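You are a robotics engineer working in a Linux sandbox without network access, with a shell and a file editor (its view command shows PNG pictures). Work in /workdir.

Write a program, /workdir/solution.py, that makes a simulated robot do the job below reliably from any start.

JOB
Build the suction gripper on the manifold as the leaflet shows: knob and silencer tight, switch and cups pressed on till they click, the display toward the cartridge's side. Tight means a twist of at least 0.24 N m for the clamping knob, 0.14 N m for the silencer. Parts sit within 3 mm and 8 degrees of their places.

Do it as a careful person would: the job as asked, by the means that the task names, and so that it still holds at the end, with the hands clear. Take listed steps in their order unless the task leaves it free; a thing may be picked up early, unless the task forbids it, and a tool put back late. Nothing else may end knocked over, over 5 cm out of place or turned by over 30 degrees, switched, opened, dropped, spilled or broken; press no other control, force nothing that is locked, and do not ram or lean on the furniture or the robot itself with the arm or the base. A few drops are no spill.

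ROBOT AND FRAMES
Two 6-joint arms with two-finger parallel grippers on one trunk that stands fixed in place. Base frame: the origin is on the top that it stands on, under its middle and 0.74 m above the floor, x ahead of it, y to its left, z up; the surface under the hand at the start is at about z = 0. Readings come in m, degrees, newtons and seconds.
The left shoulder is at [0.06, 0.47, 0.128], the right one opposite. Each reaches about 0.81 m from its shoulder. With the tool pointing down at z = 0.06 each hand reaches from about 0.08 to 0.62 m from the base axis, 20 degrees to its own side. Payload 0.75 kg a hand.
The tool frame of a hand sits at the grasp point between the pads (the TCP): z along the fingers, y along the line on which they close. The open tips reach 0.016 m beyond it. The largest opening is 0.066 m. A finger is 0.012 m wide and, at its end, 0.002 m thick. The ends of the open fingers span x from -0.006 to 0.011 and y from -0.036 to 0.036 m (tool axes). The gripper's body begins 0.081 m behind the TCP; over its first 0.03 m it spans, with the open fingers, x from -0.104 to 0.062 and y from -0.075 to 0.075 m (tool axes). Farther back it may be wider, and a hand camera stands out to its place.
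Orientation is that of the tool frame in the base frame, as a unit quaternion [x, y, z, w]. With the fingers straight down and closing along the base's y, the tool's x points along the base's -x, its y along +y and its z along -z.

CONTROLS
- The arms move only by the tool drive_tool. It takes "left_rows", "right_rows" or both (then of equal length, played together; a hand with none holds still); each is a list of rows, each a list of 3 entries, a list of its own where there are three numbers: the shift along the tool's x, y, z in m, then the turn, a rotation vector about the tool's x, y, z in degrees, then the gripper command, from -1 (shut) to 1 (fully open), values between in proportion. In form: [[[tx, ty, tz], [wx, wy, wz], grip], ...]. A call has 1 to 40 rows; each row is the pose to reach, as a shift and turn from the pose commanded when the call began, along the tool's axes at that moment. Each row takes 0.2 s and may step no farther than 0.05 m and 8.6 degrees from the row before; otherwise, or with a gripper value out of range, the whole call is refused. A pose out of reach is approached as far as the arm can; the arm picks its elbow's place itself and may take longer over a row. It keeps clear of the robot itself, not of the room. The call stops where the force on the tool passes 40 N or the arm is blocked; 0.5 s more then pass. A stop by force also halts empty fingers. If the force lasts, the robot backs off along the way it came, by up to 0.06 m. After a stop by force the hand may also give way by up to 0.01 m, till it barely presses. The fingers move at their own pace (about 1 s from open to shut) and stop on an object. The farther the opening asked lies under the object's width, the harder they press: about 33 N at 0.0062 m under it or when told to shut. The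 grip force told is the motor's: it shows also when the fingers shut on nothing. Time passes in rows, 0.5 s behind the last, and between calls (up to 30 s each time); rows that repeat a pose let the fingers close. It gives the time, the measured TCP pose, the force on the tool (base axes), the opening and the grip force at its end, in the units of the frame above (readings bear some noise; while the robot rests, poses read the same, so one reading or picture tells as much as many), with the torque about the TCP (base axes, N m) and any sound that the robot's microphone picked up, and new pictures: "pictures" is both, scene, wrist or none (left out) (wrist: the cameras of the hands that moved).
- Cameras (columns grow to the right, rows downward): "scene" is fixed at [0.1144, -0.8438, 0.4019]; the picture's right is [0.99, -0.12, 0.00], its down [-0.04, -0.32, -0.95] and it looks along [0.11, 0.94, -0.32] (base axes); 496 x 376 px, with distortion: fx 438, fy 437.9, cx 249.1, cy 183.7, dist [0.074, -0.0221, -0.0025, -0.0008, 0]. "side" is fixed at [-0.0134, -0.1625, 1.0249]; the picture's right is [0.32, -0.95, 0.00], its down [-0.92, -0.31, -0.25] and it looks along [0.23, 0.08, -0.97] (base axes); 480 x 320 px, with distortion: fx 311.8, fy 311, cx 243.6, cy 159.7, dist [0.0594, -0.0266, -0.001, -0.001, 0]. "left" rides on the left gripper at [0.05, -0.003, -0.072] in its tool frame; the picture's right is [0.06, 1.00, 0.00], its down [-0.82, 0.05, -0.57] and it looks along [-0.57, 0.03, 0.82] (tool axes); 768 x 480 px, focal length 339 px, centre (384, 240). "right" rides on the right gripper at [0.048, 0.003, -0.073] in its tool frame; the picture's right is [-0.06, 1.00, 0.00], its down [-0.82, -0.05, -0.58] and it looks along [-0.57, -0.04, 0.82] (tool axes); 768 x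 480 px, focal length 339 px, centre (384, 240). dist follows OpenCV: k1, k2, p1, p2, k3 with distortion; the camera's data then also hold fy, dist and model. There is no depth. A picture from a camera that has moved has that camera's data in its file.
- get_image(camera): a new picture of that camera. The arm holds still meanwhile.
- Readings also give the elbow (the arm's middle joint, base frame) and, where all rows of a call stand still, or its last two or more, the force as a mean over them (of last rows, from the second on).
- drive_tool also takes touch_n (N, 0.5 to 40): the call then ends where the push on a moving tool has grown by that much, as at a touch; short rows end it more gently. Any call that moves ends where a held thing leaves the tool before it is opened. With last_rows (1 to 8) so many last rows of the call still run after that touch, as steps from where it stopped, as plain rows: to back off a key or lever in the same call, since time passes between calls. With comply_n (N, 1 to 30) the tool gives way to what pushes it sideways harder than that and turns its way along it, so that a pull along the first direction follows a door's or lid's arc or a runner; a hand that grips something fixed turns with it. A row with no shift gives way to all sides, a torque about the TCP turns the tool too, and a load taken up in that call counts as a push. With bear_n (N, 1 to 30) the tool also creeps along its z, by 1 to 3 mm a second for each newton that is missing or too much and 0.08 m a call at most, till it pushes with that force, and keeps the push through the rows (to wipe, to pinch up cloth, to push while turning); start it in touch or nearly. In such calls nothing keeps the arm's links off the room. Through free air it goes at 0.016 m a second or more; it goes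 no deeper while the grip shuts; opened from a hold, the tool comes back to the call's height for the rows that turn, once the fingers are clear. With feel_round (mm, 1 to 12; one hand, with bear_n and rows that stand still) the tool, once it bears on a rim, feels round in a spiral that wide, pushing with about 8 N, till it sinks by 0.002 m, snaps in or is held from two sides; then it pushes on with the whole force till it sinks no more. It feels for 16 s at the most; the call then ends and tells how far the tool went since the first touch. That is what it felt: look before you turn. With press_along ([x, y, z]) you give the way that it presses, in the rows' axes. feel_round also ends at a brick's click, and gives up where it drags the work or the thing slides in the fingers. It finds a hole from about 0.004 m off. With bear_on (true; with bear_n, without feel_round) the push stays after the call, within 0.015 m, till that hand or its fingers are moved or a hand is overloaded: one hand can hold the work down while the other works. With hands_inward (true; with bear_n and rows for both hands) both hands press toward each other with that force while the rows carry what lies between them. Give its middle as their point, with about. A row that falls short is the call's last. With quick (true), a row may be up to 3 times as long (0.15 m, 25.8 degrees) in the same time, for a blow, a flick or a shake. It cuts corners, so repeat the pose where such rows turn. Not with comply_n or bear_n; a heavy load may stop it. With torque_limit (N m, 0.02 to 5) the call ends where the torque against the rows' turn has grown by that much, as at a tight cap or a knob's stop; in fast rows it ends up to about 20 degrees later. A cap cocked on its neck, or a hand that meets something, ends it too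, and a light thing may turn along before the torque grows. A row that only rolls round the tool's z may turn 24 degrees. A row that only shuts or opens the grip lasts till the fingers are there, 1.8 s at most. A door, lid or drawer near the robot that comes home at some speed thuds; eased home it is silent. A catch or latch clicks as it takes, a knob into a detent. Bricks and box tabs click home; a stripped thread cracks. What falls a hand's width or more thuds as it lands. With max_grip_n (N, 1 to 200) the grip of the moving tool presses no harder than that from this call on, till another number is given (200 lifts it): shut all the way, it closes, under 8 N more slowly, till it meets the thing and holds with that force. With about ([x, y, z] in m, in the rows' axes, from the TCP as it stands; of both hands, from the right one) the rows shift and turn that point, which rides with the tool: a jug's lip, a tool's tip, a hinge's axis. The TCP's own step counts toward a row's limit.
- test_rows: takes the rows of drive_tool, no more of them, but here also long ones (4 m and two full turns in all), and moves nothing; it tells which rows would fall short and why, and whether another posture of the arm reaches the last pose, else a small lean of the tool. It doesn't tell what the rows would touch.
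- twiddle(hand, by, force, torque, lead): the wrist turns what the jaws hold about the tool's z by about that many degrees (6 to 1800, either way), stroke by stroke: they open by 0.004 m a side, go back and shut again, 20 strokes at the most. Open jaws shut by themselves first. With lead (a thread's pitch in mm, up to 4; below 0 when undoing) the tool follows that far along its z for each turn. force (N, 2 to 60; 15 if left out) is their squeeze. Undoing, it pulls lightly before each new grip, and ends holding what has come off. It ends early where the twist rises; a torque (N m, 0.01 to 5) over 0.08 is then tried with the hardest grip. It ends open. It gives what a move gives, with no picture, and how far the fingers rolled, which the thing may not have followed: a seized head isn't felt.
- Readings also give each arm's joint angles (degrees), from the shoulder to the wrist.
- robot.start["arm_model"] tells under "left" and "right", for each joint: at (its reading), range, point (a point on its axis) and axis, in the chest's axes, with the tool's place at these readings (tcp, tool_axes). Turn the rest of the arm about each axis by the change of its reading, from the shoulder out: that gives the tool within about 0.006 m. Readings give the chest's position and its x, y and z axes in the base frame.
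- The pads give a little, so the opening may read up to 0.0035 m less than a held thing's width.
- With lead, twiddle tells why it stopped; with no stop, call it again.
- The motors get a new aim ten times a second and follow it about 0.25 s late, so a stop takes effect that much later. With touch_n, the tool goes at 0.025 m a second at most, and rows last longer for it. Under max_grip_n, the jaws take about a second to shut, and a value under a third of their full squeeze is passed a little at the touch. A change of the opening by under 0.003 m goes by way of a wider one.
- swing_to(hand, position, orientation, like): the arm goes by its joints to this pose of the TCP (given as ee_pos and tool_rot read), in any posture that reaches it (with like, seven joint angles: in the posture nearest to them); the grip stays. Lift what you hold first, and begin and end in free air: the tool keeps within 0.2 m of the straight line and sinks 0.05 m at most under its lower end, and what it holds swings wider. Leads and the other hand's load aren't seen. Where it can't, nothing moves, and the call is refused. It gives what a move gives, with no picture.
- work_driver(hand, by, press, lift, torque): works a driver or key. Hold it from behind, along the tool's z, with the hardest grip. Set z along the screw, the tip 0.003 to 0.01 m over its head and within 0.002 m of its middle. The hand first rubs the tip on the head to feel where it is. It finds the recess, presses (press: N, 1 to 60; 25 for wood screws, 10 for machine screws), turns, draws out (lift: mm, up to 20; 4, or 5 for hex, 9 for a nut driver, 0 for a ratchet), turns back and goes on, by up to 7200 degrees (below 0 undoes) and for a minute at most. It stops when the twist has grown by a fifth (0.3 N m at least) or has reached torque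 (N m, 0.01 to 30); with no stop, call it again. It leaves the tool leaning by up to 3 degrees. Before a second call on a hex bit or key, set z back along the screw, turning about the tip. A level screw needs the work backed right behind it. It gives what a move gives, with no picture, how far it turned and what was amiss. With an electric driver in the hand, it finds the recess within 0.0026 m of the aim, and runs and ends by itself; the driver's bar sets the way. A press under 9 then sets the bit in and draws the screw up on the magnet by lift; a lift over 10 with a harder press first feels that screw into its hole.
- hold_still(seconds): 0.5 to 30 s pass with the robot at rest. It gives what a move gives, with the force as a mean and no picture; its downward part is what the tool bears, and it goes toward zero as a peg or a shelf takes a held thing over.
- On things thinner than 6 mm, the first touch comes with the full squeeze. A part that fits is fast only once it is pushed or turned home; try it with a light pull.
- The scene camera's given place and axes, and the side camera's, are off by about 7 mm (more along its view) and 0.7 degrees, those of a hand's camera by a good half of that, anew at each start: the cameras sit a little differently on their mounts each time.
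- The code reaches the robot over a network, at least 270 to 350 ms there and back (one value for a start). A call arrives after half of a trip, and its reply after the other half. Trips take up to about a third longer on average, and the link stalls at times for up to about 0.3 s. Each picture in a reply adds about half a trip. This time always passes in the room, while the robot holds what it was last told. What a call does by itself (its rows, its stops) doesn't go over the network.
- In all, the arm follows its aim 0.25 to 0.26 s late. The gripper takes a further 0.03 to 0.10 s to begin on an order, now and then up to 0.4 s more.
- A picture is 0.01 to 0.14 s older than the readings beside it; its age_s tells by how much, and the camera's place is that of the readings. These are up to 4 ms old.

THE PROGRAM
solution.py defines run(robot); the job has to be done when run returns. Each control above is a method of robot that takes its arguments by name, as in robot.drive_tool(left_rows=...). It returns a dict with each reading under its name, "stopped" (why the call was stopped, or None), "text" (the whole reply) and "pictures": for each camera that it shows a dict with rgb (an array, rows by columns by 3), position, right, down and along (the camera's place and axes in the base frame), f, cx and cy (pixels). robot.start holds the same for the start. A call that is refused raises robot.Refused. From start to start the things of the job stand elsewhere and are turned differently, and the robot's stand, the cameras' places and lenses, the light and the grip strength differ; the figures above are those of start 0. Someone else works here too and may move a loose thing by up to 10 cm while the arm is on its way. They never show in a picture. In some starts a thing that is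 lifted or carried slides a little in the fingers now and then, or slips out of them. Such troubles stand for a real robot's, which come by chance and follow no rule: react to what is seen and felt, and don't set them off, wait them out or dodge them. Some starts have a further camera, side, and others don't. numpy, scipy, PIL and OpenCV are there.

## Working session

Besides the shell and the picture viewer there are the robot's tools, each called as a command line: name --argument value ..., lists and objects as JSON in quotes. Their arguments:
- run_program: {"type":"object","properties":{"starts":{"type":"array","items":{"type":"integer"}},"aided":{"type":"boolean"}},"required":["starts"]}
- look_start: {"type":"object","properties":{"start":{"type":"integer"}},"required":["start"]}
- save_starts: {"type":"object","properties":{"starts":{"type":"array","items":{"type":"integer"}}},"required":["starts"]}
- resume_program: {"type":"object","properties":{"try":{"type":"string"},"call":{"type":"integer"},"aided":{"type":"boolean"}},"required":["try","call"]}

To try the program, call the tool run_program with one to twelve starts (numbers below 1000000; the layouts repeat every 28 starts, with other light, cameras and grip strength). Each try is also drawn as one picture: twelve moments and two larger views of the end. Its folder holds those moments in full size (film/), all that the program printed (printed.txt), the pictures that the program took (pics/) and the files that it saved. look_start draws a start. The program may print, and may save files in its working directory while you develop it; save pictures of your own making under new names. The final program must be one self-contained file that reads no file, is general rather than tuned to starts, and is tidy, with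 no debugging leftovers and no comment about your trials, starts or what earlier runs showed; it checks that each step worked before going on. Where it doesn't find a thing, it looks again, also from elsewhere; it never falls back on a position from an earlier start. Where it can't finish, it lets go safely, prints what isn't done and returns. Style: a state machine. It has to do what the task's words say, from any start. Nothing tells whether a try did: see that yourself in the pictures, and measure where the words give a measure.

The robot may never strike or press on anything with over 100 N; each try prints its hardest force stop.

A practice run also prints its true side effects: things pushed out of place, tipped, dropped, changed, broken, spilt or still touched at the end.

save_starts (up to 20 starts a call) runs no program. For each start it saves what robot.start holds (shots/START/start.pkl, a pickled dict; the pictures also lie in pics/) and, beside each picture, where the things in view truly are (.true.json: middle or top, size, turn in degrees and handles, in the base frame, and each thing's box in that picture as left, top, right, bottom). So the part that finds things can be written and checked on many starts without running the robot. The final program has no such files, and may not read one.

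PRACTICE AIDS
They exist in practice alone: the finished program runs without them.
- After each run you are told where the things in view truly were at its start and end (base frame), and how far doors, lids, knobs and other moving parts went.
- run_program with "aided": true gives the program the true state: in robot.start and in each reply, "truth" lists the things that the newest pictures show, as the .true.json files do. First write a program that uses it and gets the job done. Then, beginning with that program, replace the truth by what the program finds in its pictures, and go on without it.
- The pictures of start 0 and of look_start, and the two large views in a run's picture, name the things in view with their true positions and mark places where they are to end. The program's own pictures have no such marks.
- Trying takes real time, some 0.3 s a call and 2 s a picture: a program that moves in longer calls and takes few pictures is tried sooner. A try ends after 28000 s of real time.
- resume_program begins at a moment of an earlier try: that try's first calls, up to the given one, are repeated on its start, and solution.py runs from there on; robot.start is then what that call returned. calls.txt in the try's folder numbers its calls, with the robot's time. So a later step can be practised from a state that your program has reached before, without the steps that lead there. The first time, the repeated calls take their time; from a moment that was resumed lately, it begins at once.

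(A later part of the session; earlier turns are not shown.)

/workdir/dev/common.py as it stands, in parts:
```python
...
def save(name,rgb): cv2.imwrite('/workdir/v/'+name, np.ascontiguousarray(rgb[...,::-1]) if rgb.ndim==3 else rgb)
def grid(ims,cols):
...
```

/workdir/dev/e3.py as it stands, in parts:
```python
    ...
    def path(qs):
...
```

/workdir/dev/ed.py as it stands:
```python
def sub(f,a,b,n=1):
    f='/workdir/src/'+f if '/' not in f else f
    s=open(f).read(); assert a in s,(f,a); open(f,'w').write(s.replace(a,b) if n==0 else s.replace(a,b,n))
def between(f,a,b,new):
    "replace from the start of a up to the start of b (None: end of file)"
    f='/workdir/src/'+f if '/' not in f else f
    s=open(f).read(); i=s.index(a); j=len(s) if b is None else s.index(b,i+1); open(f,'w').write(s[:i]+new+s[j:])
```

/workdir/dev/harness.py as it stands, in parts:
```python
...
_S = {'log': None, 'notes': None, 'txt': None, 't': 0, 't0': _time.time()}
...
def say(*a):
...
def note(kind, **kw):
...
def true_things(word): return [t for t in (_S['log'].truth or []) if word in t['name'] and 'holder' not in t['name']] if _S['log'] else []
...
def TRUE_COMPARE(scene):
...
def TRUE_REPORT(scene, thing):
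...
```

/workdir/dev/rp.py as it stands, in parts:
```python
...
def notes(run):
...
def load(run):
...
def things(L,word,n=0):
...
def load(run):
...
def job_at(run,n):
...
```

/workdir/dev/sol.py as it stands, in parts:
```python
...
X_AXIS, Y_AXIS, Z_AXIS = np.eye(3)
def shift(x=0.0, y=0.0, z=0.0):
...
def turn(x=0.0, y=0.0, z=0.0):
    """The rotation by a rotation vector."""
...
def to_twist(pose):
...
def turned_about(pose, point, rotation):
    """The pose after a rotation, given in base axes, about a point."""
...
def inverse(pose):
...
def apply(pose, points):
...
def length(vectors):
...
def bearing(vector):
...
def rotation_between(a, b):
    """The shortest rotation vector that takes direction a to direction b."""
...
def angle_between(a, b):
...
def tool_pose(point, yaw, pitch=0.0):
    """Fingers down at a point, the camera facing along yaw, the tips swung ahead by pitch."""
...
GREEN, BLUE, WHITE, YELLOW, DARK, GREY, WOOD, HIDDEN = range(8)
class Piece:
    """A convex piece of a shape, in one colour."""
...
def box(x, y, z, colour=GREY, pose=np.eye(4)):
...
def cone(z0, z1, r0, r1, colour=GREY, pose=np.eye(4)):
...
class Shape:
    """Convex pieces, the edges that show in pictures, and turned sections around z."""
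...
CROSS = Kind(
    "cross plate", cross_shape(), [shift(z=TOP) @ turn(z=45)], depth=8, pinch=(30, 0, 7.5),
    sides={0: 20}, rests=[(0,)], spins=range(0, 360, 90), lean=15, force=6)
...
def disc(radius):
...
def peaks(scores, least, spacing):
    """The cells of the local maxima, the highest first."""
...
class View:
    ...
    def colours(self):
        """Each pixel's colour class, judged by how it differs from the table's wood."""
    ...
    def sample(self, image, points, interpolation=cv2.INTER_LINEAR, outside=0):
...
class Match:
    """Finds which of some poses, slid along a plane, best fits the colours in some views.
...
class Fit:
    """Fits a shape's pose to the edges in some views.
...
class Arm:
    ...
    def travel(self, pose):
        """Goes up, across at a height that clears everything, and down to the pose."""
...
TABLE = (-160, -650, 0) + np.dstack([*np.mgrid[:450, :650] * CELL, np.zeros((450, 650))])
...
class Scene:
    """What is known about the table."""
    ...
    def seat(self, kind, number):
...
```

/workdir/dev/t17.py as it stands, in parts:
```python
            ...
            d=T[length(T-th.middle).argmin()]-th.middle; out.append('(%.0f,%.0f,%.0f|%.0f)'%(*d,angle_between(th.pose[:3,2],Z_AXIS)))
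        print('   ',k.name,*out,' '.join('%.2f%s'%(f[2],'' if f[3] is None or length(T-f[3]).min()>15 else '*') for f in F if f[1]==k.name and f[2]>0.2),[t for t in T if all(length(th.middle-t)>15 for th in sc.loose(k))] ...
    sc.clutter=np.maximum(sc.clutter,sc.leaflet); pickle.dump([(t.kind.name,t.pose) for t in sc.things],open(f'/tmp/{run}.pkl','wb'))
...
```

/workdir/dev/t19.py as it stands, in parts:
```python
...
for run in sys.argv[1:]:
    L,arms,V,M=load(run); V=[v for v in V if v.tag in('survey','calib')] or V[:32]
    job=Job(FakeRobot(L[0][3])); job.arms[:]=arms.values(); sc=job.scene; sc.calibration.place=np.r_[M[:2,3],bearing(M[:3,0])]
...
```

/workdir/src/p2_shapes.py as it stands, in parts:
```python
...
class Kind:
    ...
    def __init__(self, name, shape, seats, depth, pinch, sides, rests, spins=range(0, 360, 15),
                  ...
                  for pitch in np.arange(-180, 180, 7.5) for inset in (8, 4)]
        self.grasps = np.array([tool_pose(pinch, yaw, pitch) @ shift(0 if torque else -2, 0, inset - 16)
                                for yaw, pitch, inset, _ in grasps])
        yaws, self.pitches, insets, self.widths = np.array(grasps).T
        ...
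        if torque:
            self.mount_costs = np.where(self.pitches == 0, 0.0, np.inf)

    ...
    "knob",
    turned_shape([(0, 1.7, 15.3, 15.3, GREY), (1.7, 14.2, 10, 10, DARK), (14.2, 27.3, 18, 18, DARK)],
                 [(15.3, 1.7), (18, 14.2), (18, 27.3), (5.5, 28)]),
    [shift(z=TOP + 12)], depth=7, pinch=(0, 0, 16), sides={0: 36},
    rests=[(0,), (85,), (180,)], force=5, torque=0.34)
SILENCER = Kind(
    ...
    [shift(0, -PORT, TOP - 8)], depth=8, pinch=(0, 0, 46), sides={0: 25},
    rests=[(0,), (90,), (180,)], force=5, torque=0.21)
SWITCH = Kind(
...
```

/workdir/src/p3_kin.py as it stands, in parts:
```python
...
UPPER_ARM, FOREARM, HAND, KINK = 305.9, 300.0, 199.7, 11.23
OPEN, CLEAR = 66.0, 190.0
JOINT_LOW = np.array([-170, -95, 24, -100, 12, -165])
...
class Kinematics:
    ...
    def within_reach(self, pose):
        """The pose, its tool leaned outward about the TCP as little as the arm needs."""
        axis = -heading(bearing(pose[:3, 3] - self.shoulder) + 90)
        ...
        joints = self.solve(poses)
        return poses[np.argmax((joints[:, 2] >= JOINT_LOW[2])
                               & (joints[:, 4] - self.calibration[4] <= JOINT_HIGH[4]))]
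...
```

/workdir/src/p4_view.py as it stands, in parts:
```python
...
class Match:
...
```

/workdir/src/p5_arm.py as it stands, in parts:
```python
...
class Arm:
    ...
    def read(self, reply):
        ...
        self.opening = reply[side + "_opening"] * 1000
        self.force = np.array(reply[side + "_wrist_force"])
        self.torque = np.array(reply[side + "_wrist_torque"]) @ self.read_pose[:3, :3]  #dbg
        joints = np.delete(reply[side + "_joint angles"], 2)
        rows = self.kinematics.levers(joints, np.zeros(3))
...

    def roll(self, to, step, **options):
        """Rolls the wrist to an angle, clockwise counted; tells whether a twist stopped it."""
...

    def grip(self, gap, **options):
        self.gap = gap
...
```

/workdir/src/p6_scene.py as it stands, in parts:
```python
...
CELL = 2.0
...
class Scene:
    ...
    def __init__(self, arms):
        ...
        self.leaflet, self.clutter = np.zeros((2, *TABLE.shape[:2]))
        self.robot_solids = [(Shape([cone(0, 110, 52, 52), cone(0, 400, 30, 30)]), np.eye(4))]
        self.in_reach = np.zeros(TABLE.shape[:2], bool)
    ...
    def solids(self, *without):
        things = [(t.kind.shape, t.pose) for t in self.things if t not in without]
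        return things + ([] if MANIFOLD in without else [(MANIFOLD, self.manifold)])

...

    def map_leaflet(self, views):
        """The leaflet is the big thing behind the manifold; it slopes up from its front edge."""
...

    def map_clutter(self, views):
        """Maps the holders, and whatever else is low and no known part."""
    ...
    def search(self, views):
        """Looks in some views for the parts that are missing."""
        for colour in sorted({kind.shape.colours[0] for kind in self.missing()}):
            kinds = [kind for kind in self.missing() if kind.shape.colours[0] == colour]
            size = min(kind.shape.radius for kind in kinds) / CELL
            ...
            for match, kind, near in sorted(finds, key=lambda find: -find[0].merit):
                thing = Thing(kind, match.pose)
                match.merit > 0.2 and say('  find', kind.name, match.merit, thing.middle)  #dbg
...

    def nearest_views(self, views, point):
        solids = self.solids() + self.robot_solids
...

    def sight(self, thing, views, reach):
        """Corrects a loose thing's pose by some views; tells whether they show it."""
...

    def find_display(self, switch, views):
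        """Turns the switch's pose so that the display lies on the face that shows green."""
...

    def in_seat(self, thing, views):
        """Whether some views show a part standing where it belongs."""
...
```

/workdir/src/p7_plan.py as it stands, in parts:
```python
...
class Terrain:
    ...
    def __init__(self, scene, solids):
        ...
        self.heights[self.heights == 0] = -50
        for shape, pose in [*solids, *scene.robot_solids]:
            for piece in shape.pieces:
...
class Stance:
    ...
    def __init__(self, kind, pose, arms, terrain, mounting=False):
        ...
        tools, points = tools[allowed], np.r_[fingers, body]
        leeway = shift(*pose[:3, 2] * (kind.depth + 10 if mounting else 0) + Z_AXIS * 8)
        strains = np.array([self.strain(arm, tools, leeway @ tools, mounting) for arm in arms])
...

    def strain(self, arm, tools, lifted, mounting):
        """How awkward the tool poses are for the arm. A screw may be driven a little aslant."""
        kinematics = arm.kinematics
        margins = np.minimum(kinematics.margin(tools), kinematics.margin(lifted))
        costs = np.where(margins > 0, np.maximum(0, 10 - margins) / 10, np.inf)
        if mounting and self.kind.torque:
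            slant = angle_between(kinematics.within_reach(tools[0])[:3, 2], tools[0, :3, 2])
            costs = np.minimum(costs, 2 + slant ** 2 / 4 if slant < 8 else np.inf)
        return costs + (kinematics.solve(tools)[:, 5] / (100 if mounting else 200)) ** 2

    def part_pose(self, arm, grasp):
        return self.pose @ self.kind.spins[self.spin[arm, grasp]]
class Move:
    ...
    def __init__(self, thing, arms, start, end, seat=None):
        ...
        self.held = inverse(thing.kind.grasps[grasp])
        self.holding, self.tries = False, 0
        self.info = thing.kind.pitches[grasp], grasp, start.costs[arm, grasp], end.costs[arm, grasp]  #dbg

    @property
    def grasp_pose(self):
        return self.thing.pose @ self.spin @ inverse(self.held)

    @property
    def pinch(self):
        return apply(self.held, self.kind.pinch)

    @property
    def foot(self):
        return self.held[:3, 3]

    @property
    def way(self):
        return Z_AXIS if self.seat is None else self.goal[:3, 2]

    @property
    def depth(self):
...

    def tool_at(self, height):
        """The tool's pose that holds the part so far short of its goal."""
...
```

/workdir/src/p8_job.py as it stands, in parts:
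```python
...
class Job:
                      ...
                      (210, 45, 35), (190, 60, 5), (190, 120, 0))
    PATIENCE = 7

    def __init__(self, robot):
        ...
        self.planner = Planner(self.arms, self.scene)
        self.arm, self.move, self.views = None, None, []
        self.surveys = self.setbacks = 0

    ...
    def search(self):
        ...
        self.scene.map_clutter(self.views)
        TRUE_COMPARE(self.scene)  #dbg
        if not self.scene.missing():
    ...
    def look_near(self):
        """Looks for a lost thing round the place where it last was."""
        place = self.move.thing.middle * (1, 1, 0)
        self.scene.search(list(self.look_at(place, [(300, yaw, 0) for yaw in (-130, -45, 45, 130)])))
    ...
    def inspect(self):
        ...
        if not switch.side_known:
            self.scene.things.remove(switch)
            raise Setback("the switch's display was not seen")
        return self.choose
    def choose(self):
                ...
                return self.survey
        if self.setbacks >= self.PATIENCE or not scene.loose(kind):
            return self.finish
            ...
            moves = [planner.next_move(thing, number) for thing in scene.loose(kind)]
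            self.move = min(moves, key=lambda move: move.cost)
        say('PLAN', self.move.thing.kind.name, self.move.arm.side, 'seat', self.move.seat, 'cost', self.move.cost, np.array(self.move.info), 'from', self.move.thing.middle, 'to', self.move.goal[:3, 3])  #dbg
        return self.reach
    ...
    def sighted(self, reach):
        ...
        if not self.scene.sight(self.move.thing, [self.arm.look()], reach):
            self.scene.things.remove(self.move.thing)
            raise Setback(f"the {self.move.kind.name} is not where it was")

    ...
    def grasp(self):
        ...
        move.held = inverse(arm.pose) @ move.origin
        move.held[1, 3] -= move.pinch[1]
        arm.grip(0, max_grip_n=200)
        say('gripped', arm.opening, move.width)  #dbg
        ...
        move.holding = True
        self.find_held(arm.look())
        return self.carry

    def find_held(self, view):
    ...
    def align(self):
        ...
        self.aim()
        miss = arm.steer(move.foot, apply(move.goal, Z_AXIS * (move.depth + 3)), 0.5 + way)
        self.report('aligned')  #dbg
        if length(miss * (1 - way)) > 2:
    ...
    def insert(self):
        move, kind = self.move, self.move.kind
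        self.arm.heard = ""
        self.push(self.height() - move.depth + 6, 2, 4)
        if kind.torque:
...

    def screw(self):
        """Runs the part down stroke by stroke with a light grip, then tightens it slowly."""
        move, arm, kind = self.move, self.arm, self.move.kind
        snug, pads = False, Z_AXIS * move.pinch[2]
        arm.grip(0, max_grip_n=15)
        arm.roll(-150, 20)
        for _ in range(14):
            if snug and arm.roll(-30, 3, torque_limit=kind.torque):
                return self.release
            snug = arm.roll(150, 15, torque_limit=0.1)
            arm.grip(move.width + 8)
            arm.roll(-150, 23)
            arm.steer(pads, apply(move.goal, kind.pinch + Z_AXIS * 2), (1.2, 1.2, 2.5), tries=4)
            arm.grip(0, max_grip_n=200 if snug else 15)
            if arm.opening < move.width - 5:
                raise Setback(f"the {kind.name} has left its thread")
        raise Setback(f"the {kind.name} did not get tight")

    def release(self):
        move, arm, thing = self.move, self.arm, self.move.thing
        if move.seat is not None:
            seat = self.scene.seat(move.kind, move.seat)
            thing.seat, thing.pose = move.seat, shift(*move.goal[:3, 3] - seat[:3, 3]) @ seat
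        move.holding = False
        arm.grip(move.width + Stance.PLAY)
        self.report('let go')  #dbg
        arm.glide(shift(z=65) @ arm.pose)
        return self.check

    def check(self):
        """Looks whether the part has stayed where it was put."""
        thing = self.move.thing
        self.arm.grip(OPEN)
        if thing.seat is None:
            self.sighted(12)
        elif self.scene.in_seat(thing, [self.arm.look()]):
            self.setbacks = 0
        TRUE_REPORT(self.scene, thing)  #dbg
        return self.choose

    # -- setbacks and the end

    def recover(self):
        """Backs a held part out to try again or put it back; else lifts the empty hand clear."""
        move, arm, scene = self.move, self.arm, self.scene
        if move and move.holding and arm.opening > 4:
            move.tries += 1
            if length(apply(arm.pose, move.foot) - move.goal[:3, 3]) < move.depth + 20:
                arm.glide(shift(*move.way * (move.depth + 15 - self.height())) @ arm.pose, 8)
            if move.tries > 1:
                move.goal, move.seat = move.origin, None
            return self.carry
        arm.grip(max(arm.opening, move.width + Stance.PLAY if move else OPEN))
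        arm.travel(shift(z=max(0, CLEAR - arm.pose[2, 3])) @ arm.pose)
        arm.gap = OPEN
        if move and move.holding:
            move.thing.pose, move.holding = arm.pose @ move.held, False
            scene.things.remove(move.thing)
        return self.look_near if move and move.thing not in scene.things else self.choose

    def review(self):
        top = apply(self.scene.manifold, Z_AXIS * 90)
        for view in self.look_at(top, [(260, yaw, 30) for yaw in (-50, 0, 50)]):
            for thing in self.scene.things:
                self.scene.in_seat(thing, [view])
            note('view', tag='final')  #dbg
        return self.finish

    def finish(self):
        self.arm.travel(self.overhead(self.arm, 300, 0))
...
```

```bash
cd /workdir && python3 - <<'E'
import sys; sys.path.insert(0,'dev')
from ed import *
# shapes
between('p2_shapes.py','    turned_shape([(0, 1.7, 15.3','    [shift(z=TOP + 12)]','''    turned_shape([(0, 1.8, 14.7, 14.7, GREY), (1.8, 15, 10, 10, DARK), (15, 28, 17.6, 17.6, DARK)],
                 [(14.7, 1.8), (17.6, 15), (17.2, 28), (5.3, 28)]),
''')
sub('p2_shapes.py','force=5, torque=0.34','torque=0.24'); sub('p2_shapes.py','force=5, torque=0.21','torque=0.14')
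sub('p2_shapes.py','''        self.grasps = np.array([tool_pose(pinch, yaw, pitch) @ shift(0 if torque else -2, 0, inset - 16)
                                for yaw, pitch, inset, _ in grasps])''','''        middle = shift(x=0 if torque else -2, z=-16)
        self.grasps = np.array([tool_pose(pinch, yaw, pitch) @ middle @ shift(z=inset)
                                for yaw, pitch, inset, _ in grasps])''')
sub('p2_shapes.py','np.where(self.pitches == 0, 0.0, np.inf)','np.select([self.pitches == 0, self.pitches == 7.5], [0, 8], np.inf)')
# kinematics
sub('p3_kin.py','OPEN, CLEAR = 66.0, 190.0','OPEN, CLEAR, STEADY_ELBOW = 66.0, 190.0, 33.0')
sub('p3_kin.py','(joints[:, 2] >= JOINT_LOW[2])','(joints[:, 2] >= STEADY_ELBOW)')
sub('p3_kin.py','as little as the arm needs.','as little as a steady arm needs.')
# planner
sub('p7_plan.py',"shift(*pose[:3, 2] * (kind.depth + 10 if mounting else 0) + Z_AXIS * 8)","shift(*pose[:2, 2] * (kind.depth + 10 if mounting else 0), 8)")
between('p7_plan.py','    def strain(','    def part_pose','''    def strain(self, arm, tools, lifted, mounting):
        """How awkward the tool poses are for the arm, which is shaky when it is stretched out."""
        kinematics, joints = arm.kinematics, arm.kinematics.solve(tools)
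        margins = np.minimum(kinematics.margin(tools), kinematics.margin(lifted))
        care = 1.5 if not mounting else 10 if self.kind.torque else 5
        return (np.where(margins > 0, np.maximum(0, 10 - margins) / 10, np.inf)
                + care * (np.maximum(0, 42 - joints[:, 2]) / 18) ** 2
                + (joints[:, 5] / (100 if mounting else 200)) ** 2)

''')
# arm
between('p5_arm.py','    def roll(','    def grip(','''    @property
    def rolled(self):
        return self.kinematics.sign * self.command[5]

    def roll(self, angle, step, **options):
        """Rolls the wrist clockwise by an angle; tells whether the call was stopped."""
        rows = [[[0, 0, 0], [0, 0, float(part)], float(2 * self.gap / OPEN - 1)]
                for part in np.linspace(0, angle, int(abs(angle) / step) + 2)[1:]]
        reply = self.robot.drive_tool(**{self.side + "_rows": rows}, **options)
        self.read(reply)
        self.command = np.r_[self.command[:5], self.command[5] + self.kinematics.sign * angle]
        if reply["stopped"]:
            self.guess_command()
        say('  roll', angle, self.kinematics.sign * self.joints[5], self.pose[:3, 3], 'T', self.twist, 'F', self.force, self.opening)  #dbg
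        return bool(reply["stopped"])

''')
sub('p5_arm.py','''        self.force = np.array(reply[side + "_wrist_force"])
        self.torque = np.array(reply[side + "_wrist_torque"]) @ self.read_pose[:3, :3]  #dbg
''','''        self.force = np.array(reply[side + "_wrist_force"])  #dbg
        self.twist = -np.dot(reply[side + "_wrist_torque"], self.read_pose[:3, 2])
''')
# job
between('p8_job.py','    def screw(','    def release(','''    def screw(self):
        """Turns the part by one stroke, a short one if the wrist's axis is not the screw's."""
        move, arm = self.move, self.arm
        move.strokes += 1
        if move.strokes > 30:
            raise Setback(f"the {move.kind.name} did not get tight")
        in_line = angle_between(-arm.pose[:3, 2], move.way) < 4 and abs(move.pinch[0]) < 3
        stroke = 280 if in_line else 100 if move.strokes > 1 else 45
        arm.relax(-1.5 * move.way)
        snug = arm.roll(min(stroke, 140 - arm.rolled), 8, torque_limit=0.12)
        self.regrip(-105 if snug else -140)
        return self.tighten if snug else self.screw

    def regrip(self, roll):
        """Lets go of a part on its thread, rolls the wrist back and takes it on its axis."""
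        move, arm, kind = self.move, self.arm, self.move.kind
        arm.grip(move.width + Stance.PLAY)
        arm.roll(roll - arm.rolled, 23)
        move.held, target = inverse(kind.grasps[kind.pitches == 0][0]), kind.pinch + Z_AXIS * 2
        if move.strokes == 1:
            upright = turn(*rotation_between(-arm.pose[:3, 2], move.way)) @ arm.pose
            arm.glide(shift(*apply(move.goal, target) - apply(upright, move.pinch)) @ upright)
        arm.steer(move.pinch, apply(move.goal, target), (0.9, 0.9, 2.2))
        arm.grip(0)
        say('  regrip', arm.opening, angle_between(-arm.pose[:3, 2], move.way))  #dbg
        if arm.opening < move.width - 6:
            raise Setback(f"the {kind.name} has left its thread")

    def tighten(self):
        """Turns on in small steps till the wrist shows the twist, with an allowance for friction."""
        arm, twists = self.arm, [0.0]
        arm.relax()
        _S['log'].truth and (arm.look(), say('YAW', [t['yaw'] for t in true_things(self.move.kind.name)]))  #dbg
        for _ in range(14):
            arm.roll(2.5, 3)
            twists.append(arm.twist)
            if np.mean(twists[-2:]) > self.move.kind.torque + self.TWIST_ALLOWANCE:
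                say('TIGHT', self.move.kind.name, np.array(twists), self.move.strokes)  #dbg
                return self.release
        return self.screw

''')
sub('p8_job.py','    PATIENCE = 7\n','    PATIENCE, TWIST_ALLOWANCE = 7, 0.14\n')
sub('p7_plan.py','self.holding, self.tries = False, 0','self.holding, self.tries, self.strokes = False, 0, 0')
sub('p8_job.py','''        move.held[1, 3] -= move.pinch[1]
''','''        axis = move.held[:3, 2]
        move.held = turned_about(move.held, move.pinch, rotation_between(axis, axis * (1, 0, 1)))
        move.held[1, 3] -= move.pinch[1]
        arm.heard = ""
''')
sub('p8_job.py','''        self.arm.heard = ""
        self.push(''','''        self.push(''')
sub('p8_job.py','''        miss = arm.steer(move.foot, apply(move.goal, Z_AXIS * (move.depth + 3)), 0.5 + way)
''','''        target = apply(move.goal, Z_AXIS * (move.depth + 3.5))
        miss = arm.steer(move.foot, target, 0.5 + 1.2 * way, tries=20)
''')
E
python3 dev/build.py; cd dev; cat > t27.py <<'E'
# chance level of Fit at empty seats, vs. filled
from rp import *
import collections
R=collections.defaultdict(list)
for run in ('010_start36','010_start47'):
    L,arms,V,M=load(run); N=notes(run)
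    for v in V:
        if v.tag in ('check','final') or (v.tag=='calib' and v.n%3==0):
            sc=job_at(run,v.n).scene; sc.calibration.place=np.r_[M[:2,3],bearing(M[:3,0])]
            for k in KINDS:
                for i in range(len(k.seats)):
                    t=sc.mounted(k,i); p=sc.seat(k,i)
                    f=Fit([v],k.shape,p,shift(*apply(p,k.shape.middle)),(2,2,2,.3,.3,1),sc.solids(t))
                    if f.count>25: R[k.name,bool(t)].append((f.quality,Match([v],k.shape,[f.pose],3,sc.solids(t,MANIFOLD)).merit))
for k,r in sorted(R.items()): r=np.array(r); print(k,len(r),'q',np.percentile(r[:,0],(0,10,50,90,100)),'m',np.percentile(r[:,1],(0,10,50,90,100)))
E
python3 t27.py
```

```text
1879 lines
('cartridge', False) 4 q [0.01 0.02 0.08 0.17 0.19] m [-0.43 -0.41 -0.23 -0.05 -0.03]
('cartridge', True) 8 q [0.53 0.64 0.94 0.99 1.  ] m [0.1  0.11 0.5  0.56 0.56]
('cross plate', False) 10 q [0.12 0.13 0.17 0.23 0.25] m [-0.59 -0.59 -0.55 -0.52 -0.5 ]
('cross plate', True) 18 q [0.74 0.82 0.91 0.96 0.99] m [0.33 0.46 0.66 0.74 0.76]
('cup', False) 74 q [0.01 0.06 0.13 0.28 0.42] m [-1.   -0.98 -0.86 -0.64 -0.16]
('cup', True) 22 q [0.79 0.84 0.91 0.98 1.  ] m [0.06 0.34 0.97 0.99 1.  ]
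('knob', False) 12 q [0.19 0.21 0.25 0.35 0.35] m [-0.49 -0.36 -0.23 -0.03  0.04]
('knob', True) 16 q [0.66 0.69 0.73 0.86 0.89] m [0.61 0.65 0.84 0.9  0.92]
('plunger', False) 63 q [0.   0.09 0.18 0.27 0.46] m [-0.78 -0.49 -0.4   0.12  0.15]
('plunger', True) 24 q [0.71 0.75 0.88 0.94 0.97] m [0.23 0.25 0.31 0.65 0.67]
('silencer', False) 14 q [0.01 0.05 0.09 0.19 0.27] m [-0.58 -0.53 -0.22  0.36  0.48]
('silencer', True) 12 q [0.79 0.89 0.93 0.98 1.  ] m [0.21 0.27 0.68 0.82 0.93]
('switch', False) 14 q [0.03 0.06 0.12 0.21 0.29] m [-0.63 -0.41 -0.16  0.16  0.21]
('switch', True) 11 q [0.77 0.83 0.91 0.98 1.  ] m [0.24 0.3  0.45 0.75 0.8 ]
```

```bash
cd /workdir && python3 - <<'E'
import sys; sys.path.insert(0,'dev')
from ed import *
sub('p6_scene.py','''        """Looks in some views for the parts that are missing."""
''','''        """Looks in some views for the parts that are missing."""
        self.search_seat(views)
''')
between('p6_scene.py','                thing = Thing(kind, match.pose)','    def nearest_views','''                match.merit > 0.2 and say('  find', kind.name, match.merit, apply(match.pose, kind.shape.middle))  #dbg
                if kind in self.missing() and self.sight(Thing(kind, match.pose), near, 4):
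                    self.things.append(self.best_rest(kind, match.pose, near))

    def search_seat(self, views):
        """Looks whether a missing part has stayed on the seat that it was meant for."""
        kind, number = self.open_seats()[0]
        if kind in self.missing():
            seat = self.seat(kind, number)
            near = self.nearest_views(views, apply(seat, kind.pinch + Z_AXIS * 10))
            fits = [self.fit(Thing(kind, seat @ shift(z=height)), near)
                    for height in range(1, kind.depth + 1, 3)]
            fit = max(fits, key=lambda fit: fit.quality)
            if fit.quality > 0.52 and fit.count > 50:
                self.things.append(Thing(kind, fit.pose))

''')
between('p6_scene.py','    def sight(','    def find_display','''    def best_rest(self, kind, pose, views):
        """Weighs the ways in which a found part may rest, on the table or on a low thing."""
        spot, rated = shift(*apply(pose, kind.shape.middle)[:2]), []
        for number, rest in enumerate(kind.rests[:4]):
            lies = kind.lies[length(kind.lies[:, 2] - rest[2]) < 0.01]
            match = Match(views[:3], kind.shape, spot @ lies, 12, self.solids())
            for lift in (0, 7, 15):
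                thing = Thing(kind, shift(z=lift) @ match.pose)
                rated.append((self.sight(thing, views, 8) - lift / 80 - 0.08 * (number > 0), thing))
                if rated[-1][0] > 1.55:
                    return thing
        thing = Thing(kind, pose)
        rated.append((self.sight(thing, views, 4) - 0.25, thing))
        return max(rated, key=lambda rating: rating[0])[1]

    def fit(self, thing, views):
        return Fit(views, thing.kind.shape, thing.pose, shift(*thing.middle),
                   (2, 2, 2, 0.3, 0.3, 1), self.solids(thing))

    def sight(self, thing, views, reach):
        """Corrects a loose thing's pose by some views; tells how well they show it, if at all."""
        shape, others = thing.kind.shape, self.solids(thing)
        upright = abs(thing.pose[2, 2]) > 0.97
        yaws = [0] if upright and thing.kind.is_round else [0, -6, 6]
        poses = [turned_about(thing.pose, thing.middle, Z_AXIS * yaw) for yaw in yaws]
        match = Match(views, shape, poses, reach, others)
        plain = match.merit > (0.45 if shape.colours[0] in (WHITE, DARK) else 0.25)
        pose = match.pose if plain else thing.pose
        tilt = 0.3 if upright and thing.kind is not CROSS else 3
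        fit = Fit(views, shape, pose, shift(*apply(pose, shape.middle)),
                  (3, 3, 1.5, tilt, tilt, max(yaws) + 0.1), others, (6, 4, 3, 2))
        len(views) == 1 and say('sight', thing.kind.name, match.merit, fit.quality, fit.count, apply(match.pose, shape.middle) - thing.middle, fit.twist)  #dbg
        len(views) == 1 and note('view', tag='sight', things=[(thing.kind.name, fit.pose)])  #dbg
        if fit.quality < (0.25 if plain else 0.55 if thing in self.things and fit.count > 40 else 2):
            return 0
        thing.pose = fit.pose
        return max(match.merit, 0) + fit.quality

''')
between('p6_scene.py','    def in_seat(',None,'''    def seat_shows(self, thing, view):
        """Whether a view shows a mounted part where it belongs; None if it cannot tell."""
        fit = self.fit(thing, [view])
        say('in seat', thing.kind.name, fit.quality, fit.count, fit.twist)  #dbg
        note('view', tag='check', things=[(thing.kind.name, fit.pose)])  #dbg
        return None if fit.count < 25 else bool(fit.quality > 0.48 and length(fit.twist[:3]) < 4.5)
''')
between('p8_job.py','    def check(','    def finish(','''    def check(self):
        """Looks whether the part has stayed where it was put, in doubt from more sides."""
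        thing = self.move.thing
        self.arm.grip(OPEN)
        if thing.seat is None:
            self.sighted(12)
        else:
            if not self.scene.seat_shows(thing, self.arm.look()):
                self.verify([thing])
            self.setbacks = 0
        TRUE_REPORT(self.scene, thing)  #dbg
        return self.choose

    def verify(self, things):
        """Looks at the build from several sides, and forgets a part that is not in its seat."""
        top, verdicts = apply(self.scene.manifold, Z_AXIS * 80), []
        for view in self.look_at(top, [(260, yaw, 30) for yaw in (-50, 0, 50)]):
            verdicts.append([self.scene.seat_shows(thing, view) for thing in things])
        for thing, verdict in zip(things, zip(*verdicts)):
            if False in verdict and True not in verdict:
                self.forget(thing, "is not in its seat")

    # -- setbacks and the end

    def forget(self, thing, reason):
        self.scene.things.remove(thing)
        self.lost = thing
        raise Setback(f"the {thing.kind.name} {reason}")

    def recover(self):
        """Backs a held part out to try again or put it back; else lifts the empty hand clear."""
        move, arm = self.move, self.arm
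        if move and move.holding and arm.opening > 4 and not move.strokes and move.tries < 4:
            move.tries += 1
            if length(apply(arm.pose, move.foot) - move.goal[:3, 3]) < move.depth + 20:
                arm.glide(shift(*move.way * (move.depth + 15 - self.height())) @ arm.pose, 8)
            if move.tries > 1:
                move.goal, move.seat = move.origin, None
            return self.carry
        if move and move.holding:
            move.thing.pose, move.holding, self.lost = arm.pose @ move.held, False, move.thing
            self.scene.things.remove(move.thing)
        arm.grip(max(arm.opening, move.width + Stance.PLAY if move else OPEN))
        arm.travel(shift(z=max(0, CLEAR - arm.pose[2, 3])) @ arm.pose)
        arm.gap = OPEN
        return self.look_near if self.lost else self.choose

    def review(self):
        self.verify(self.scene.things)
        return self.finish

''')
sub('p8_job.py','''            self.scene.things.remove(self.move.thing)
            raise Setback(f"the {self.move.kind.name} is not where it was")''','''            self.forget(self.move.thing, "is not where it was")''')
sub('p8_job.py','''            self.scene.things.remove(switch)
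            raise Setback("the switch's display was not seen")''','''            self.forget(switch, "did not show its display")''')
sub('p8_job.py','self.arm, self.move, self.views = None, None, []','self.arm, self.move, self.lost, self.views = None, None, None, []')
sub('p8_job.py','self.surveys = self.setbacks = 0','self.surveys = self.setbacks = self.moves = 0')
between('p8_job.py','        place = self.move.thing.middle','        TRUE_COMPARE','''        place, self.lost = self.lost.middle * (1, 1, 0), None
        views = self.look_at(place, [(300, yaw, 0) for yaw in (-130, -45, 45, 130)])
        self.scene.search(list(views))
''')
sub('p8_job.py','''            self.move = min(moves, key=lambda move: move.cost)
''','''            self.move = min(moves, key=lambda move: (not move.is_begun, move.cost))
        self.moves += 1
''')
sub('p8_job.py','if self.setbacks >= self.PATIENCE or not scene.loose(kind):','if self.setbacks >= self.PATIENCE or self.moves > 70 or not scene.loose(kind):')
sub('p7_plan.py','''    def tool_at(''','''    @property
    def is_begun(self):
        """Whether the part was left on its seat, so that it only has to be brought home."""
        miss = to_twist(inverse(self.goal) @ self.origin)
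        return (self.seat is not None and length(miss[:2]) < 3.5 and miss[2] < self.depth + 1
                and length(miss[3:5 if self.kind.is_round else 6]) < 10)

    def tool_at(''')
sub('p8_job.py','''        self.find_held(arm.look())
        return self.carry
''','''        if move.is_begun:
            self.aim()
            return self.tighten if move.kind.torque else self.insert
        self.find_held(arm.look())
        return self.carry
''')
sub('p8_job.py','self.push(self.height() - move.depth + 6, 2, 4)','self.push(max(0, self.height() - move.depth + 6), 2, 3)')
sub('p8_job.py','''        arm, twists = self.arm, [0.0]
''','''        arm, twists = self.arm, [0.0]
        self.move.strokes += 1
''')
E
python3 dev/build.py; cd dev; sed -i "s/if f\[1\]==k.name and f\[2\]>0.2/if f[0]=='  find' and f[1]==k.name and f[2]>0.2/" t17.py; (python3 t17.py 010_start29 010_start31 010_start36 > /tmp/a.txt &  python3 t17.py 010_start40 010_start47 010_start51 > /tmp/b.txt; wait); cat /tmp/a.txt /tmp/b.txt | cut -c1-170
```

```text
1934 lines
010_start29 20.3 1.1 s ['silencer']
    cartridge (6,1,-1|87) 0.75* 
    cross plate (7,-0,-1|0) 0.60* 
    knob (3,1,1|0) 0.87* 0.30 0.28 0.28 
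    silencer 0.69 0.64 0.63 0.60 0.56 0.41 0.39 0.33 [array([483.,  57.,  33.])]
    switch (5,-0,1|89) 0.81 0.80 0.79* 0.75 0.72 0.66 0.63 0.26 
    plunger (4,-1,-1|0) (5,-2,-0|0) (3,-1,-1|0) (3,1,-1|0) 0.68* 0.64* 0.64* 0.52* 0.37 
    cup (4,1,-1|0) (3,-2,-0|0) (2,1,2|0) (5,-2,-1|0) 0.98* 0.98* 0.97* 0.91* 
010_start31 35.2 3.3 s ['cartridge', 'knob']
    cartridge  [array([237., 282.,  10.])]
    cross plate (2,-3,1|0) 0.55* 
    knob 0.78 0.72 0.71 0.71 0.71 0.69 0.66 0.63 0.35 0.24 [array([134., -51.,  14.])]
    silencer (1,-3,1|0) 0.94* 0.80 0.70 0.68 0.67 0.65 0.64 0.63 0.53 0.37 
    switch (2,-2,2|0) 0.85* 0.83 0.79 0.79 0.78 0.78 0.73 0.68 0.62 0.32 
    plunger (78,-136,1|0) (1,-3,1|0) (1,-3,-0|0) (1,-1,1|1) 0.71 0.70* 0.67* 0.59* 0.57* 0.45 [array([ 478., -221.,   25.])]
    cup (1,-3,0|0) (-4,0,2|0) (2,-3,1|0) (-3,1,2|0) 0.98* 0.96* 0.96* 0.96* 0.47 
010_start36 21.2 1.0 s []
    cartridge (-3,-1,1|87) 0.58* 
    cross plate (-2,-1,0|0) 0.74* 
    knob (-3,-1,1|0) 0.80* 0.31 0.31 0.25 
    silencer (-3,-1,-1|0) 0.76* 0.68 0.66 0.56 0.55 0.53 0.35 0.34 
    switch (-3,0,0|0) 0.83* 0.79 0.77 0.76 0.75 0.72 0.64 0.41 
    plunger (-3,-0,0|0) (-4,-1,-1|0) (-3,-0,-1|0) (-2,-1,-0|0) 0.64* 0.59* 0.58* 0.52* 0.43 
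    cup (-4,-1,-0|0) (-2,-2,-0|0) (-4,0,-1|0) (-5,-1,-0|0) 1.00* 0.99* 0.96* 0.95* 
010_start40 21.0 1.1 s []
    cartridge (-3,4,-1|86) 0.92* 
    cross plate (-2,4,0|0) 0.68* 
    knob (0,2,0|0) 0.90* 0.31 0.30 0.24 
    silencer (-4,3,-1|0) 0.85* 0.70 0.65 0.65 0.63 0.58 0.57 0.45 0.33 
    switch (-1,3,1|0) 0.84* 0.80 0.76 0.75 0.73 0.73 0.61 0.54 0.49 
    plunger (-0,5,0|0) (-0,4,-1|0) (0,4,-1|0) (-1,3,-1|0) 0.74* 0.57* 0.53* 0.51* 0.46 0.44* 
    cup (0,1,-1|0) (2,4,-0|0) (1,5,-0|0) (1,4,-0|0) 0.98* 0.95* 0.94* 0.92* 
010_start47 19.7 1.1 s []
    cartridge (2,1,-0|87) 0.70* 
    cross plate (2,2,0|0) 0.70* 
    knob (4,1,0|0) 0.89* 0.33 0.32 0.27 
    silencer (3,2,-0|89) 0.93* 0.65 0.63 0.60 0.46 0.32 0.24 
    switch (1,1,1|0) 0.92* 0.77 0.75 0.72 0.66 0.36 0.27 
    plunger (2,3,0|94) (3,1,-2|0) (3,2,-2|94) (4,1,0|0) 0.56* 0.55* 0.53* 0.51* 0.49* 0.42* 0.36 
    cup (4,1,-1|0) (3,1,-0|0) (3,0,-1|0) (3,2,-0|0) 0.99* 0.96* 0.94* 0.93* 
010_start51 22.9 0.8 s []
    cartridge (4,-0,0|87) 0.79* 
    cross plate (6,1,-2|0) 0.69* 
    knob (4,0,0|0) 0.88* 0.68 0.31 0.25 
    silencer (2,1,-3|0) 0.68 0.64 0.64 0.63 0.62 0.58 0.56 0.50* 0.30 0.25 
    switch (4,-1,1|1) 0.84* 0.84 0.78 0.77 0.76 0.75 0.73 0.65 0.23 
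    plunger (5,1,-0|0) (4,0,-0|0) (5,-1,-2|0) (5,-0,-1|0) 0.60* 0.58* 0.55* 0.51* 0.46 
    cup (5,0,-0|0) (5,-0,-1|0) (4,1,-0|0) (4,0,-2|0) 0.97* 0.97* 0.96* 0.92* 
```

```bash
cd /workdir/dev && cat > t28.py <<'E'
from rp import *
import sys
ims=[]
for run in sys.argv[1:]:
    L,arms,V,M=load(run); V=[v for v in V if v.tag in('survey','calib')][:36]
    sc=Scene(list(arms.values())); sc.calibration.place=np.r_[M[:2,3],bearing(M[:3,0])]; sc.map_leaflet(V)
    acc=np.zeros((450,650,3)); tot=np.zeros((450,650))
    for v in V:
        w=v.sample(np.uint8(v.clear),TABLE,cv2.INTER_NEAREST)*(300/length(TABLE-v.eye))**6; acc+=v.sample(v.rgb,TABLE)*w[...,None]; tot+=w
    row=[(acc/(tot[...,None]+1e-9)).astype(np.uint8)]
    for c,lev,size in ((WHITE,18,14),(DARK,10,11)):
        s=sc.shares(V,lev,[c]); im=np.dstack([np.uint8(s*255)]*3); im[...,2]|=np.uint8(~(sc.in_reach&(sc.leaflet<10)))*90
        s=np.subtract(*[cv2.GaussianBlur(s,(0,0),q) for q in (size/4,size)])
        for i,cell in enumerate(peaks(s*sc.in_reach*(sc.leaflet<10),.04,9)[:14]): cv2.circle(im,tuple(map(int,cell[::-1])),9,(255,0,0) if i<10 else (0,255,0),2)
        row.append(im)
    ims+=[cv2.resize(i[::-1,::-1],None,fx=.75,fy=.75,interpolation=cv2.INTER_AREA) for i in row]
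save('a.png',grid(ims,3))
E
python3 t28.py 010_start29 010_start31
```

```text
(no output)
```

View /workdir/v/a.png

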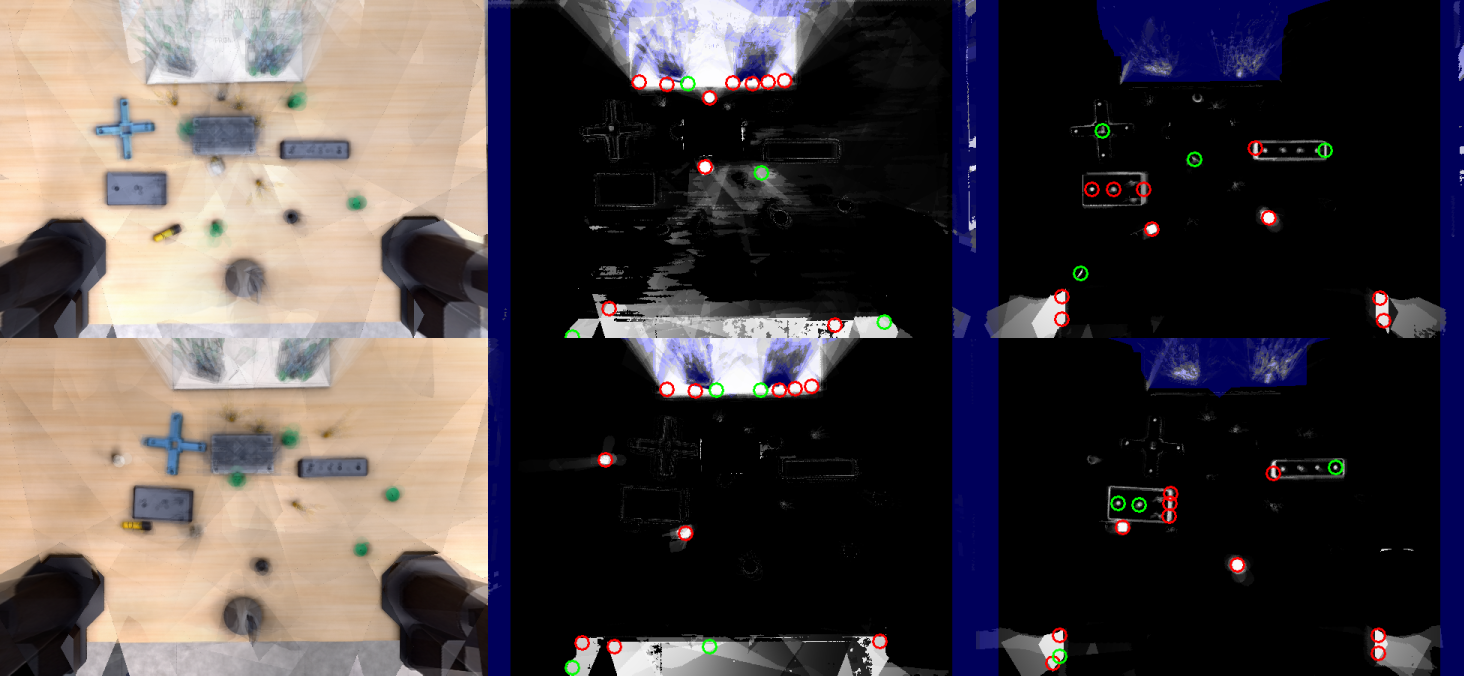

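```bash
cd /workdir && python3 - <<'E'
import sys; sys.path.insert(0,'dev')
from ed import *
sub('p6_scene.py','robot_solids','fixtures',0); sub('p7_plan.py','robot_solids','fixtures',0)
sub('p6_scene.py','''            self.fixtures.append((Shape([cone(0, 14, 108, 108), cone(0, 200, 70, 70)]), foot))
''','''            base = [cone(0, 14, 108, 108, DARK), cone(0, 200, 70, 70, DARK),
                    box((-220, 0), (-108, 108), (0, 14), DARK)]
            self.fixtures.append((Shape(base), foot))
''')
between('p6_scene.py','    def map_leaflet','    def map_clutter','''    def map_borders(self, views):
        """Maps the table's edge behind the robot, and the leaflet behind the manifold."""
        covered = np.uint8(self.shares(views, 0, range(WOOD)) > 0.6)
        floor, leaflet = (cv2.morphologyEx(covered * side, cv2.MORPH_OPEN, np.ones((21, 51)))
                          for side in (TABLE[..., 0] < 0, TABLE[..., 0] > self.manifold[0, 3] + 60))
        self.in_reach &= cv2.dilate(floor, disc(5)) == 0
        self.leaflet = np.minimum(np.cumsum(np.maximum.accumulate(leaflet), 0) * CELL * 1.9, 270)
        if leaflet.any():
            hull = TABLE[tuple(cv2.convexHull(np.argwhere(leaflet).astype(np.int32))[:, 0].T)]
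            self.fixtures.append((Shape([Piece(np.r_[hull, hull + Z_AXIS], WHITE)]), np.eye(4)))

''')
sub('p8_job.py','map_leaflet','map_borders'); sub('dev/t17.py','map_leaflet','map_borders'); sub('dev/t19.py','map_leaflet','map_borders'); sub('dev/t28.py','map_leaflet','map_borders')
sub('p6_scene.py','''        return things + ([] if MANIFOLD in without else [(MANIFOLD, self.manifold)])''','''        return things + self.fixtures + ([] if MANIFOLD in without else [(MANIFOLD, self.manifold)])''')
sub('p6_scene.py','self.solids() + self.fixtures','self.solids()',0)
sub('p7_plan.py','[*solids, *scene.fixtures]','solids')
sub('p6_scene.py','cone(0, 110, 52, 52), cone(0, 400, 30, 30)','cone(0, 110, 52, 52, DARK), cone(0, 400, 30, 30)')
sub('dev/t17.py',"if v.tag in('survey','calib')] or","if v.tag in('survey','calib')][:36] or")
E
python3 dev/build.py; cd dev; (python3 t17.py 010_start29 010_start31 008_start10 008_start19 > /tmp/a.txt &  python3 t17.py 010_start40 008_start18 010_start51 008_start5 > /tmp/b.txt; wait); cat /tmp/a.txt /tmp/b.txt | cut -c1-170 | grep -v "cup\|cross"
```

```text
1940 lines
010_start29 22.9 1.1 s []
    cartridge (6,1,-1|87) 0.75* 
    knob (3,1,1|0) 0.87* 0.32 0.30 0.29 0.28 0.28 
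    silencer (4,-2,-0|0) 0.90* 0.68 0.61 0.60 0.56 0.39 
    switch (5,-0,1|89) 0.79* 0.72 0.71 0.69 0.69 0.54 0.21 
    plunger (4,-1,-1|0) (5,-2,-0|0) (3,-1,-1|0) (3,1,-1|0) 0.68* 0.64* 0.64* 0.52* 0.37 
010_start31 23.2 1.2 s []
    cartridge (1,-3,2|87) 0.80* 
    knob (2,-1,1|0) 0.86* 0.36 0.25 0.24 0.24 0.24 0.23 0.23 
    silencer (0,-3,0|0) 0.87* 0.65 0.64 0.59 0.52 0.49 0.32 0.31 
    switch (3,-2,0|0) 0.78* 0.71 0.70 0.65 0.61 0.61 0.60 0.44 
    plunger (1,-3,1|0) (1,-3,-0|0) (1,-3,-1|0) (1,-1,-1|0) 0.70* 0.67* 0.56* 0.54* 0.53* 0.44 
008_start10 26.1 0.9 s []
    cartridge (2,1,0|87) 0.76* 
    knob (-0,1,1|0) 0.84* 0.30 0.28 0.27 0.23 
    silencer (5,0,1|0) 0.68* 0.53 0.35 
    switch (1,1,-1|91) 0.83* 0.69 
    plunger (1,0,0|0) (2,-0,-0|0) (1,1,0|0) (-1,0,-1|0) 0.69* 0.62* 0.58* 0.48* 0.37 
008_start19 21.1 0.7 s []
    cartridge (2,0,-0|87) 0.79* 0.22 
    knob (3,1,0|0) 0.90* 0.36 0.33 0.30 0.28 0.27 0.23 
    silencer (2,1,-1|89) 0.84* 0.70 0.48 0.46 0.46 
    switch (2,1,-0|0) 0.87* 0.84 0.70 0.64 0.59 
    plunger (2,2,0|94) (3,1,0|0) (2,1,1|95) (2,1,0|0) 0.59* 0.56* 0.50* 0.50* 0.50* 0.46* 0.39 
010_start40 25.0 1.1 s []
    cartridge (-3,4,-1|86) 0.92* 
    knob (0,2,0|0) 0.90* 0.31 0.30 0.24 0.24 0.23 0.21 
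    silencer (-4,3,-1|0) 0.85* 0.63 0.57 0.48 0.45 0.42 0.33 0.25 0.22 
    switch (-1,3,1|0) 0.84* 0.65 0.64 0.62 0.61 0.50 0.49 0.45 
    plunger (-0,5,0|0) (-0,4,-1|0) (0,4,-1|0) (-1,3,-1|0) 0.74* 0.57* 0.53* 0.51* 0.46 0.44* 
008_start18 22.3 1.0 s []
    cartridge (-7,2,2|92) 0.67* 
    knob (-4,6,-0|0) 0.88* 0.60 0.59 0.32 0.24 
    silencer (-5,4,-0|0) 0.82* 0.66 0.44 0.42 0.23 
    switch (-5,6,1|1) 0.77* 0.68 0.66 0.31 0.23 
    plunger (-3,5,-2|0) (-2,4,-2|0) (-2,5,-1|0) (-3,5,-1|0) 0.59* 0.58* 0.56* 0.46 0.43* 0.41* 
010_start51 24.5 0.9 s []
    cartridge (4,-0,0|87) 0.79* 
    knob (4,0,0|0) 0.88* 0.31 0.25 0.23 0.21 0.20 
    silencer (2,1,-3|0) 0.55 0.50* 0.31 
    switch (4,-1,1|1) 0.84* 0.40 0.23 
    plunger (5,1,-0|0) (4,0,-0|0) (5,-1,-2|0) (5,-0,-1|0) 0.60* 0.58* 0.55* 0.51* 0.46 
008_start5 22.9 0.7 s []
    cartridge (2,-1,-1|86) 0.79* 
    knob (-0,-1,0|0) 0.80* 0.35 0.31 0.20 0.20 
    silencer (1,-0,0|0) 0.82* 0.57 0.57 0.52 0.47 0.46 0.25 
    switch (1,1,-0|89) 0.81* 0.64 0.61 0.61 0.60 0.54 0.47 
    plunger (-0,-1,0|0) (-1,2,-1|0) (-0,-1,-1|0) (-0,-2,-1|0) 0.57* 0.47* 0.43* 0.43* 0.36 0.34* 
```

```bash
cd /workdir && python3 - <<'E'
import sys; sys.path.insert(0,'dev')
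from ed import *
between('p4_view.py','        spill = np.sum(','\n\nclass Fit','''        area = np.sum(inside * np.where(colours == HIDDEN, 0.15, 1))
        spill = self.AGREEMENT[shape.colours[0], colours[outer > inner]] > 0
        return np.array([scores.max() - max(spill.sum(), 0.8 * area * spill.mean()), area])
''')
E
python3 dev/build.py; cd dev; (python3 t17.py 010_start29 008_start10 008_start19 > /tmp/a.txt &  python3 t17.py 008_start18 010_start51 > /tmp/b.txt; python3 t19.py 010_start36 >> /tmp/b.txt; wait); cat /tmp/a.txt /tmp/b.txt | cut -c1-170 | grep -v "cup (\|cross\|plung"
```

```text
1941 lines
010_start29 21.2 1.0 s []
    cartridge (6,1,-1|87) 0.73* 
    knob (3,1,1|0) 0.87* 
    silencer (4,-2,-0|0) 0.90* 0.31 0.30 0.30 0.27 0.27 
    switch (5,-0,1|89) 0.74* 0.68 0.45 0.38 0.33 0.32 
008_start10 21.0 0.9 s []
    cartridge (2,1,0|87) 0.72* 
    knob (-0,1,1|0) 0.83* 
    silencer (5,0,1|0) 0.68* 0.33 0.26 
    switch (1,1,-1|91) 0.83* 0.65 
008_start19 19.4 0.6 s []
    cartridge (2,0,-0|87) 0.78* 0.21 
    knob (3,1,0|0) 0.90* 0.21 
    silencer (2,1,-1|89) 0.84* 0.30 0.28 0.25 
    switch (2,1,-0|0) 0.86* 0.63 0.45 0.43 0.24 
008_start18 20.5 0.8 s []
    cartridge (-7,2,2|92) 0.64* 
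    knob (-4,6,-0|0) 0.88* 0.40 0.40 0.30 
    silencer (-5,4,-0|0) 0.82* 0.28 0.26 
    switch (-5,6,1|1) 0.74* 0.58 0.32 
010_start51 22.8 0.9 s []
    cartridge (4,-0,0|87) 0.78* 
    knob (4,0,0|0) 0.88* 
    silencer (2,1,-3|0) 0.50* 0.38 0.29 
    switch (4,-1,1|1) 0.83* 0.25 
THINGS cup(238,-49,13|0) cup(416,53,13|0) cup(62,-146,14|0) cup(194,-265,13|0) cro(350,186,6|0) swi(68,102,22|0) sil(144,118,34|0) plu(283,-109,25|0) plu(383,-151,26|0) p
23.140663623809814
display [-1.02 -3.39  2.12 -0.77]
PLAN cup right seat None cost 7.067706212081551 [ 0.   48.    0.02  0.  ] from [240.97 -48.45  13.23] to [ 130. -114.    0.]
<bound method Job.reach of <sol.Job object at 0x7fb0f8501160>> 23.77455759048462
1621179 cup
```

```bash
cd /workdir && cat > dev/rep.py <<'E'
import sys,glob,re
for d in sorted(glob.glob(f'/workdir/runs/{sys.argv[1]}*'),key=lambda d:int(d.split('start')[1])):
    try: T=open(d+'/dbg.txt').read().splitlines()
    except Exception: print(d,'no dbg'); continue
    ok=[l for l in T if 'TRUTH' in l]
    print(d.split('/')[-1],'layout',int(d.split('start')[1])%28,'mounted',len(ok),'moves',sum('PLAN' in l for l in T),'surveys',sum('STATE survey' in l for l in T),T[-1][:60])
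    st=''
    for i,l in enumerate(T):
        if 'STATE' in l: st=' '.join(l.split()[3:5])
        if 'SETBACK' in l: print('   ',l.replace('SETBACK ','')[:90],'<'+st+'>',re.sub(r'.*hand\): ','',T[i-1])[:60] if '>>' in T[i-1] else '')
        elif 'TIGHT' in l and len(sys.argv)>2: print('   ',l[:130])
        elif re.search('Error|crack|thud|REFUSED',l) or ('>>' in l and 'stopped in' in l and 'torque grew' not in l and 'SETBACK' not in T[i+1]): print('   !',st,l[:60],'..',l[-70:])
        elif 'TRUTH' in l:
            v=list(map(float,l.split('[')[2].split(']')[0].split()))
            if max(map(abs,v))>1.5 or ('switch' in l and abs(float(l.split('yaw')[1].split()[0])+90)>3): print('   ?',l[:90])
E
python3 dev/build.py
```

```text
1941 lines
```

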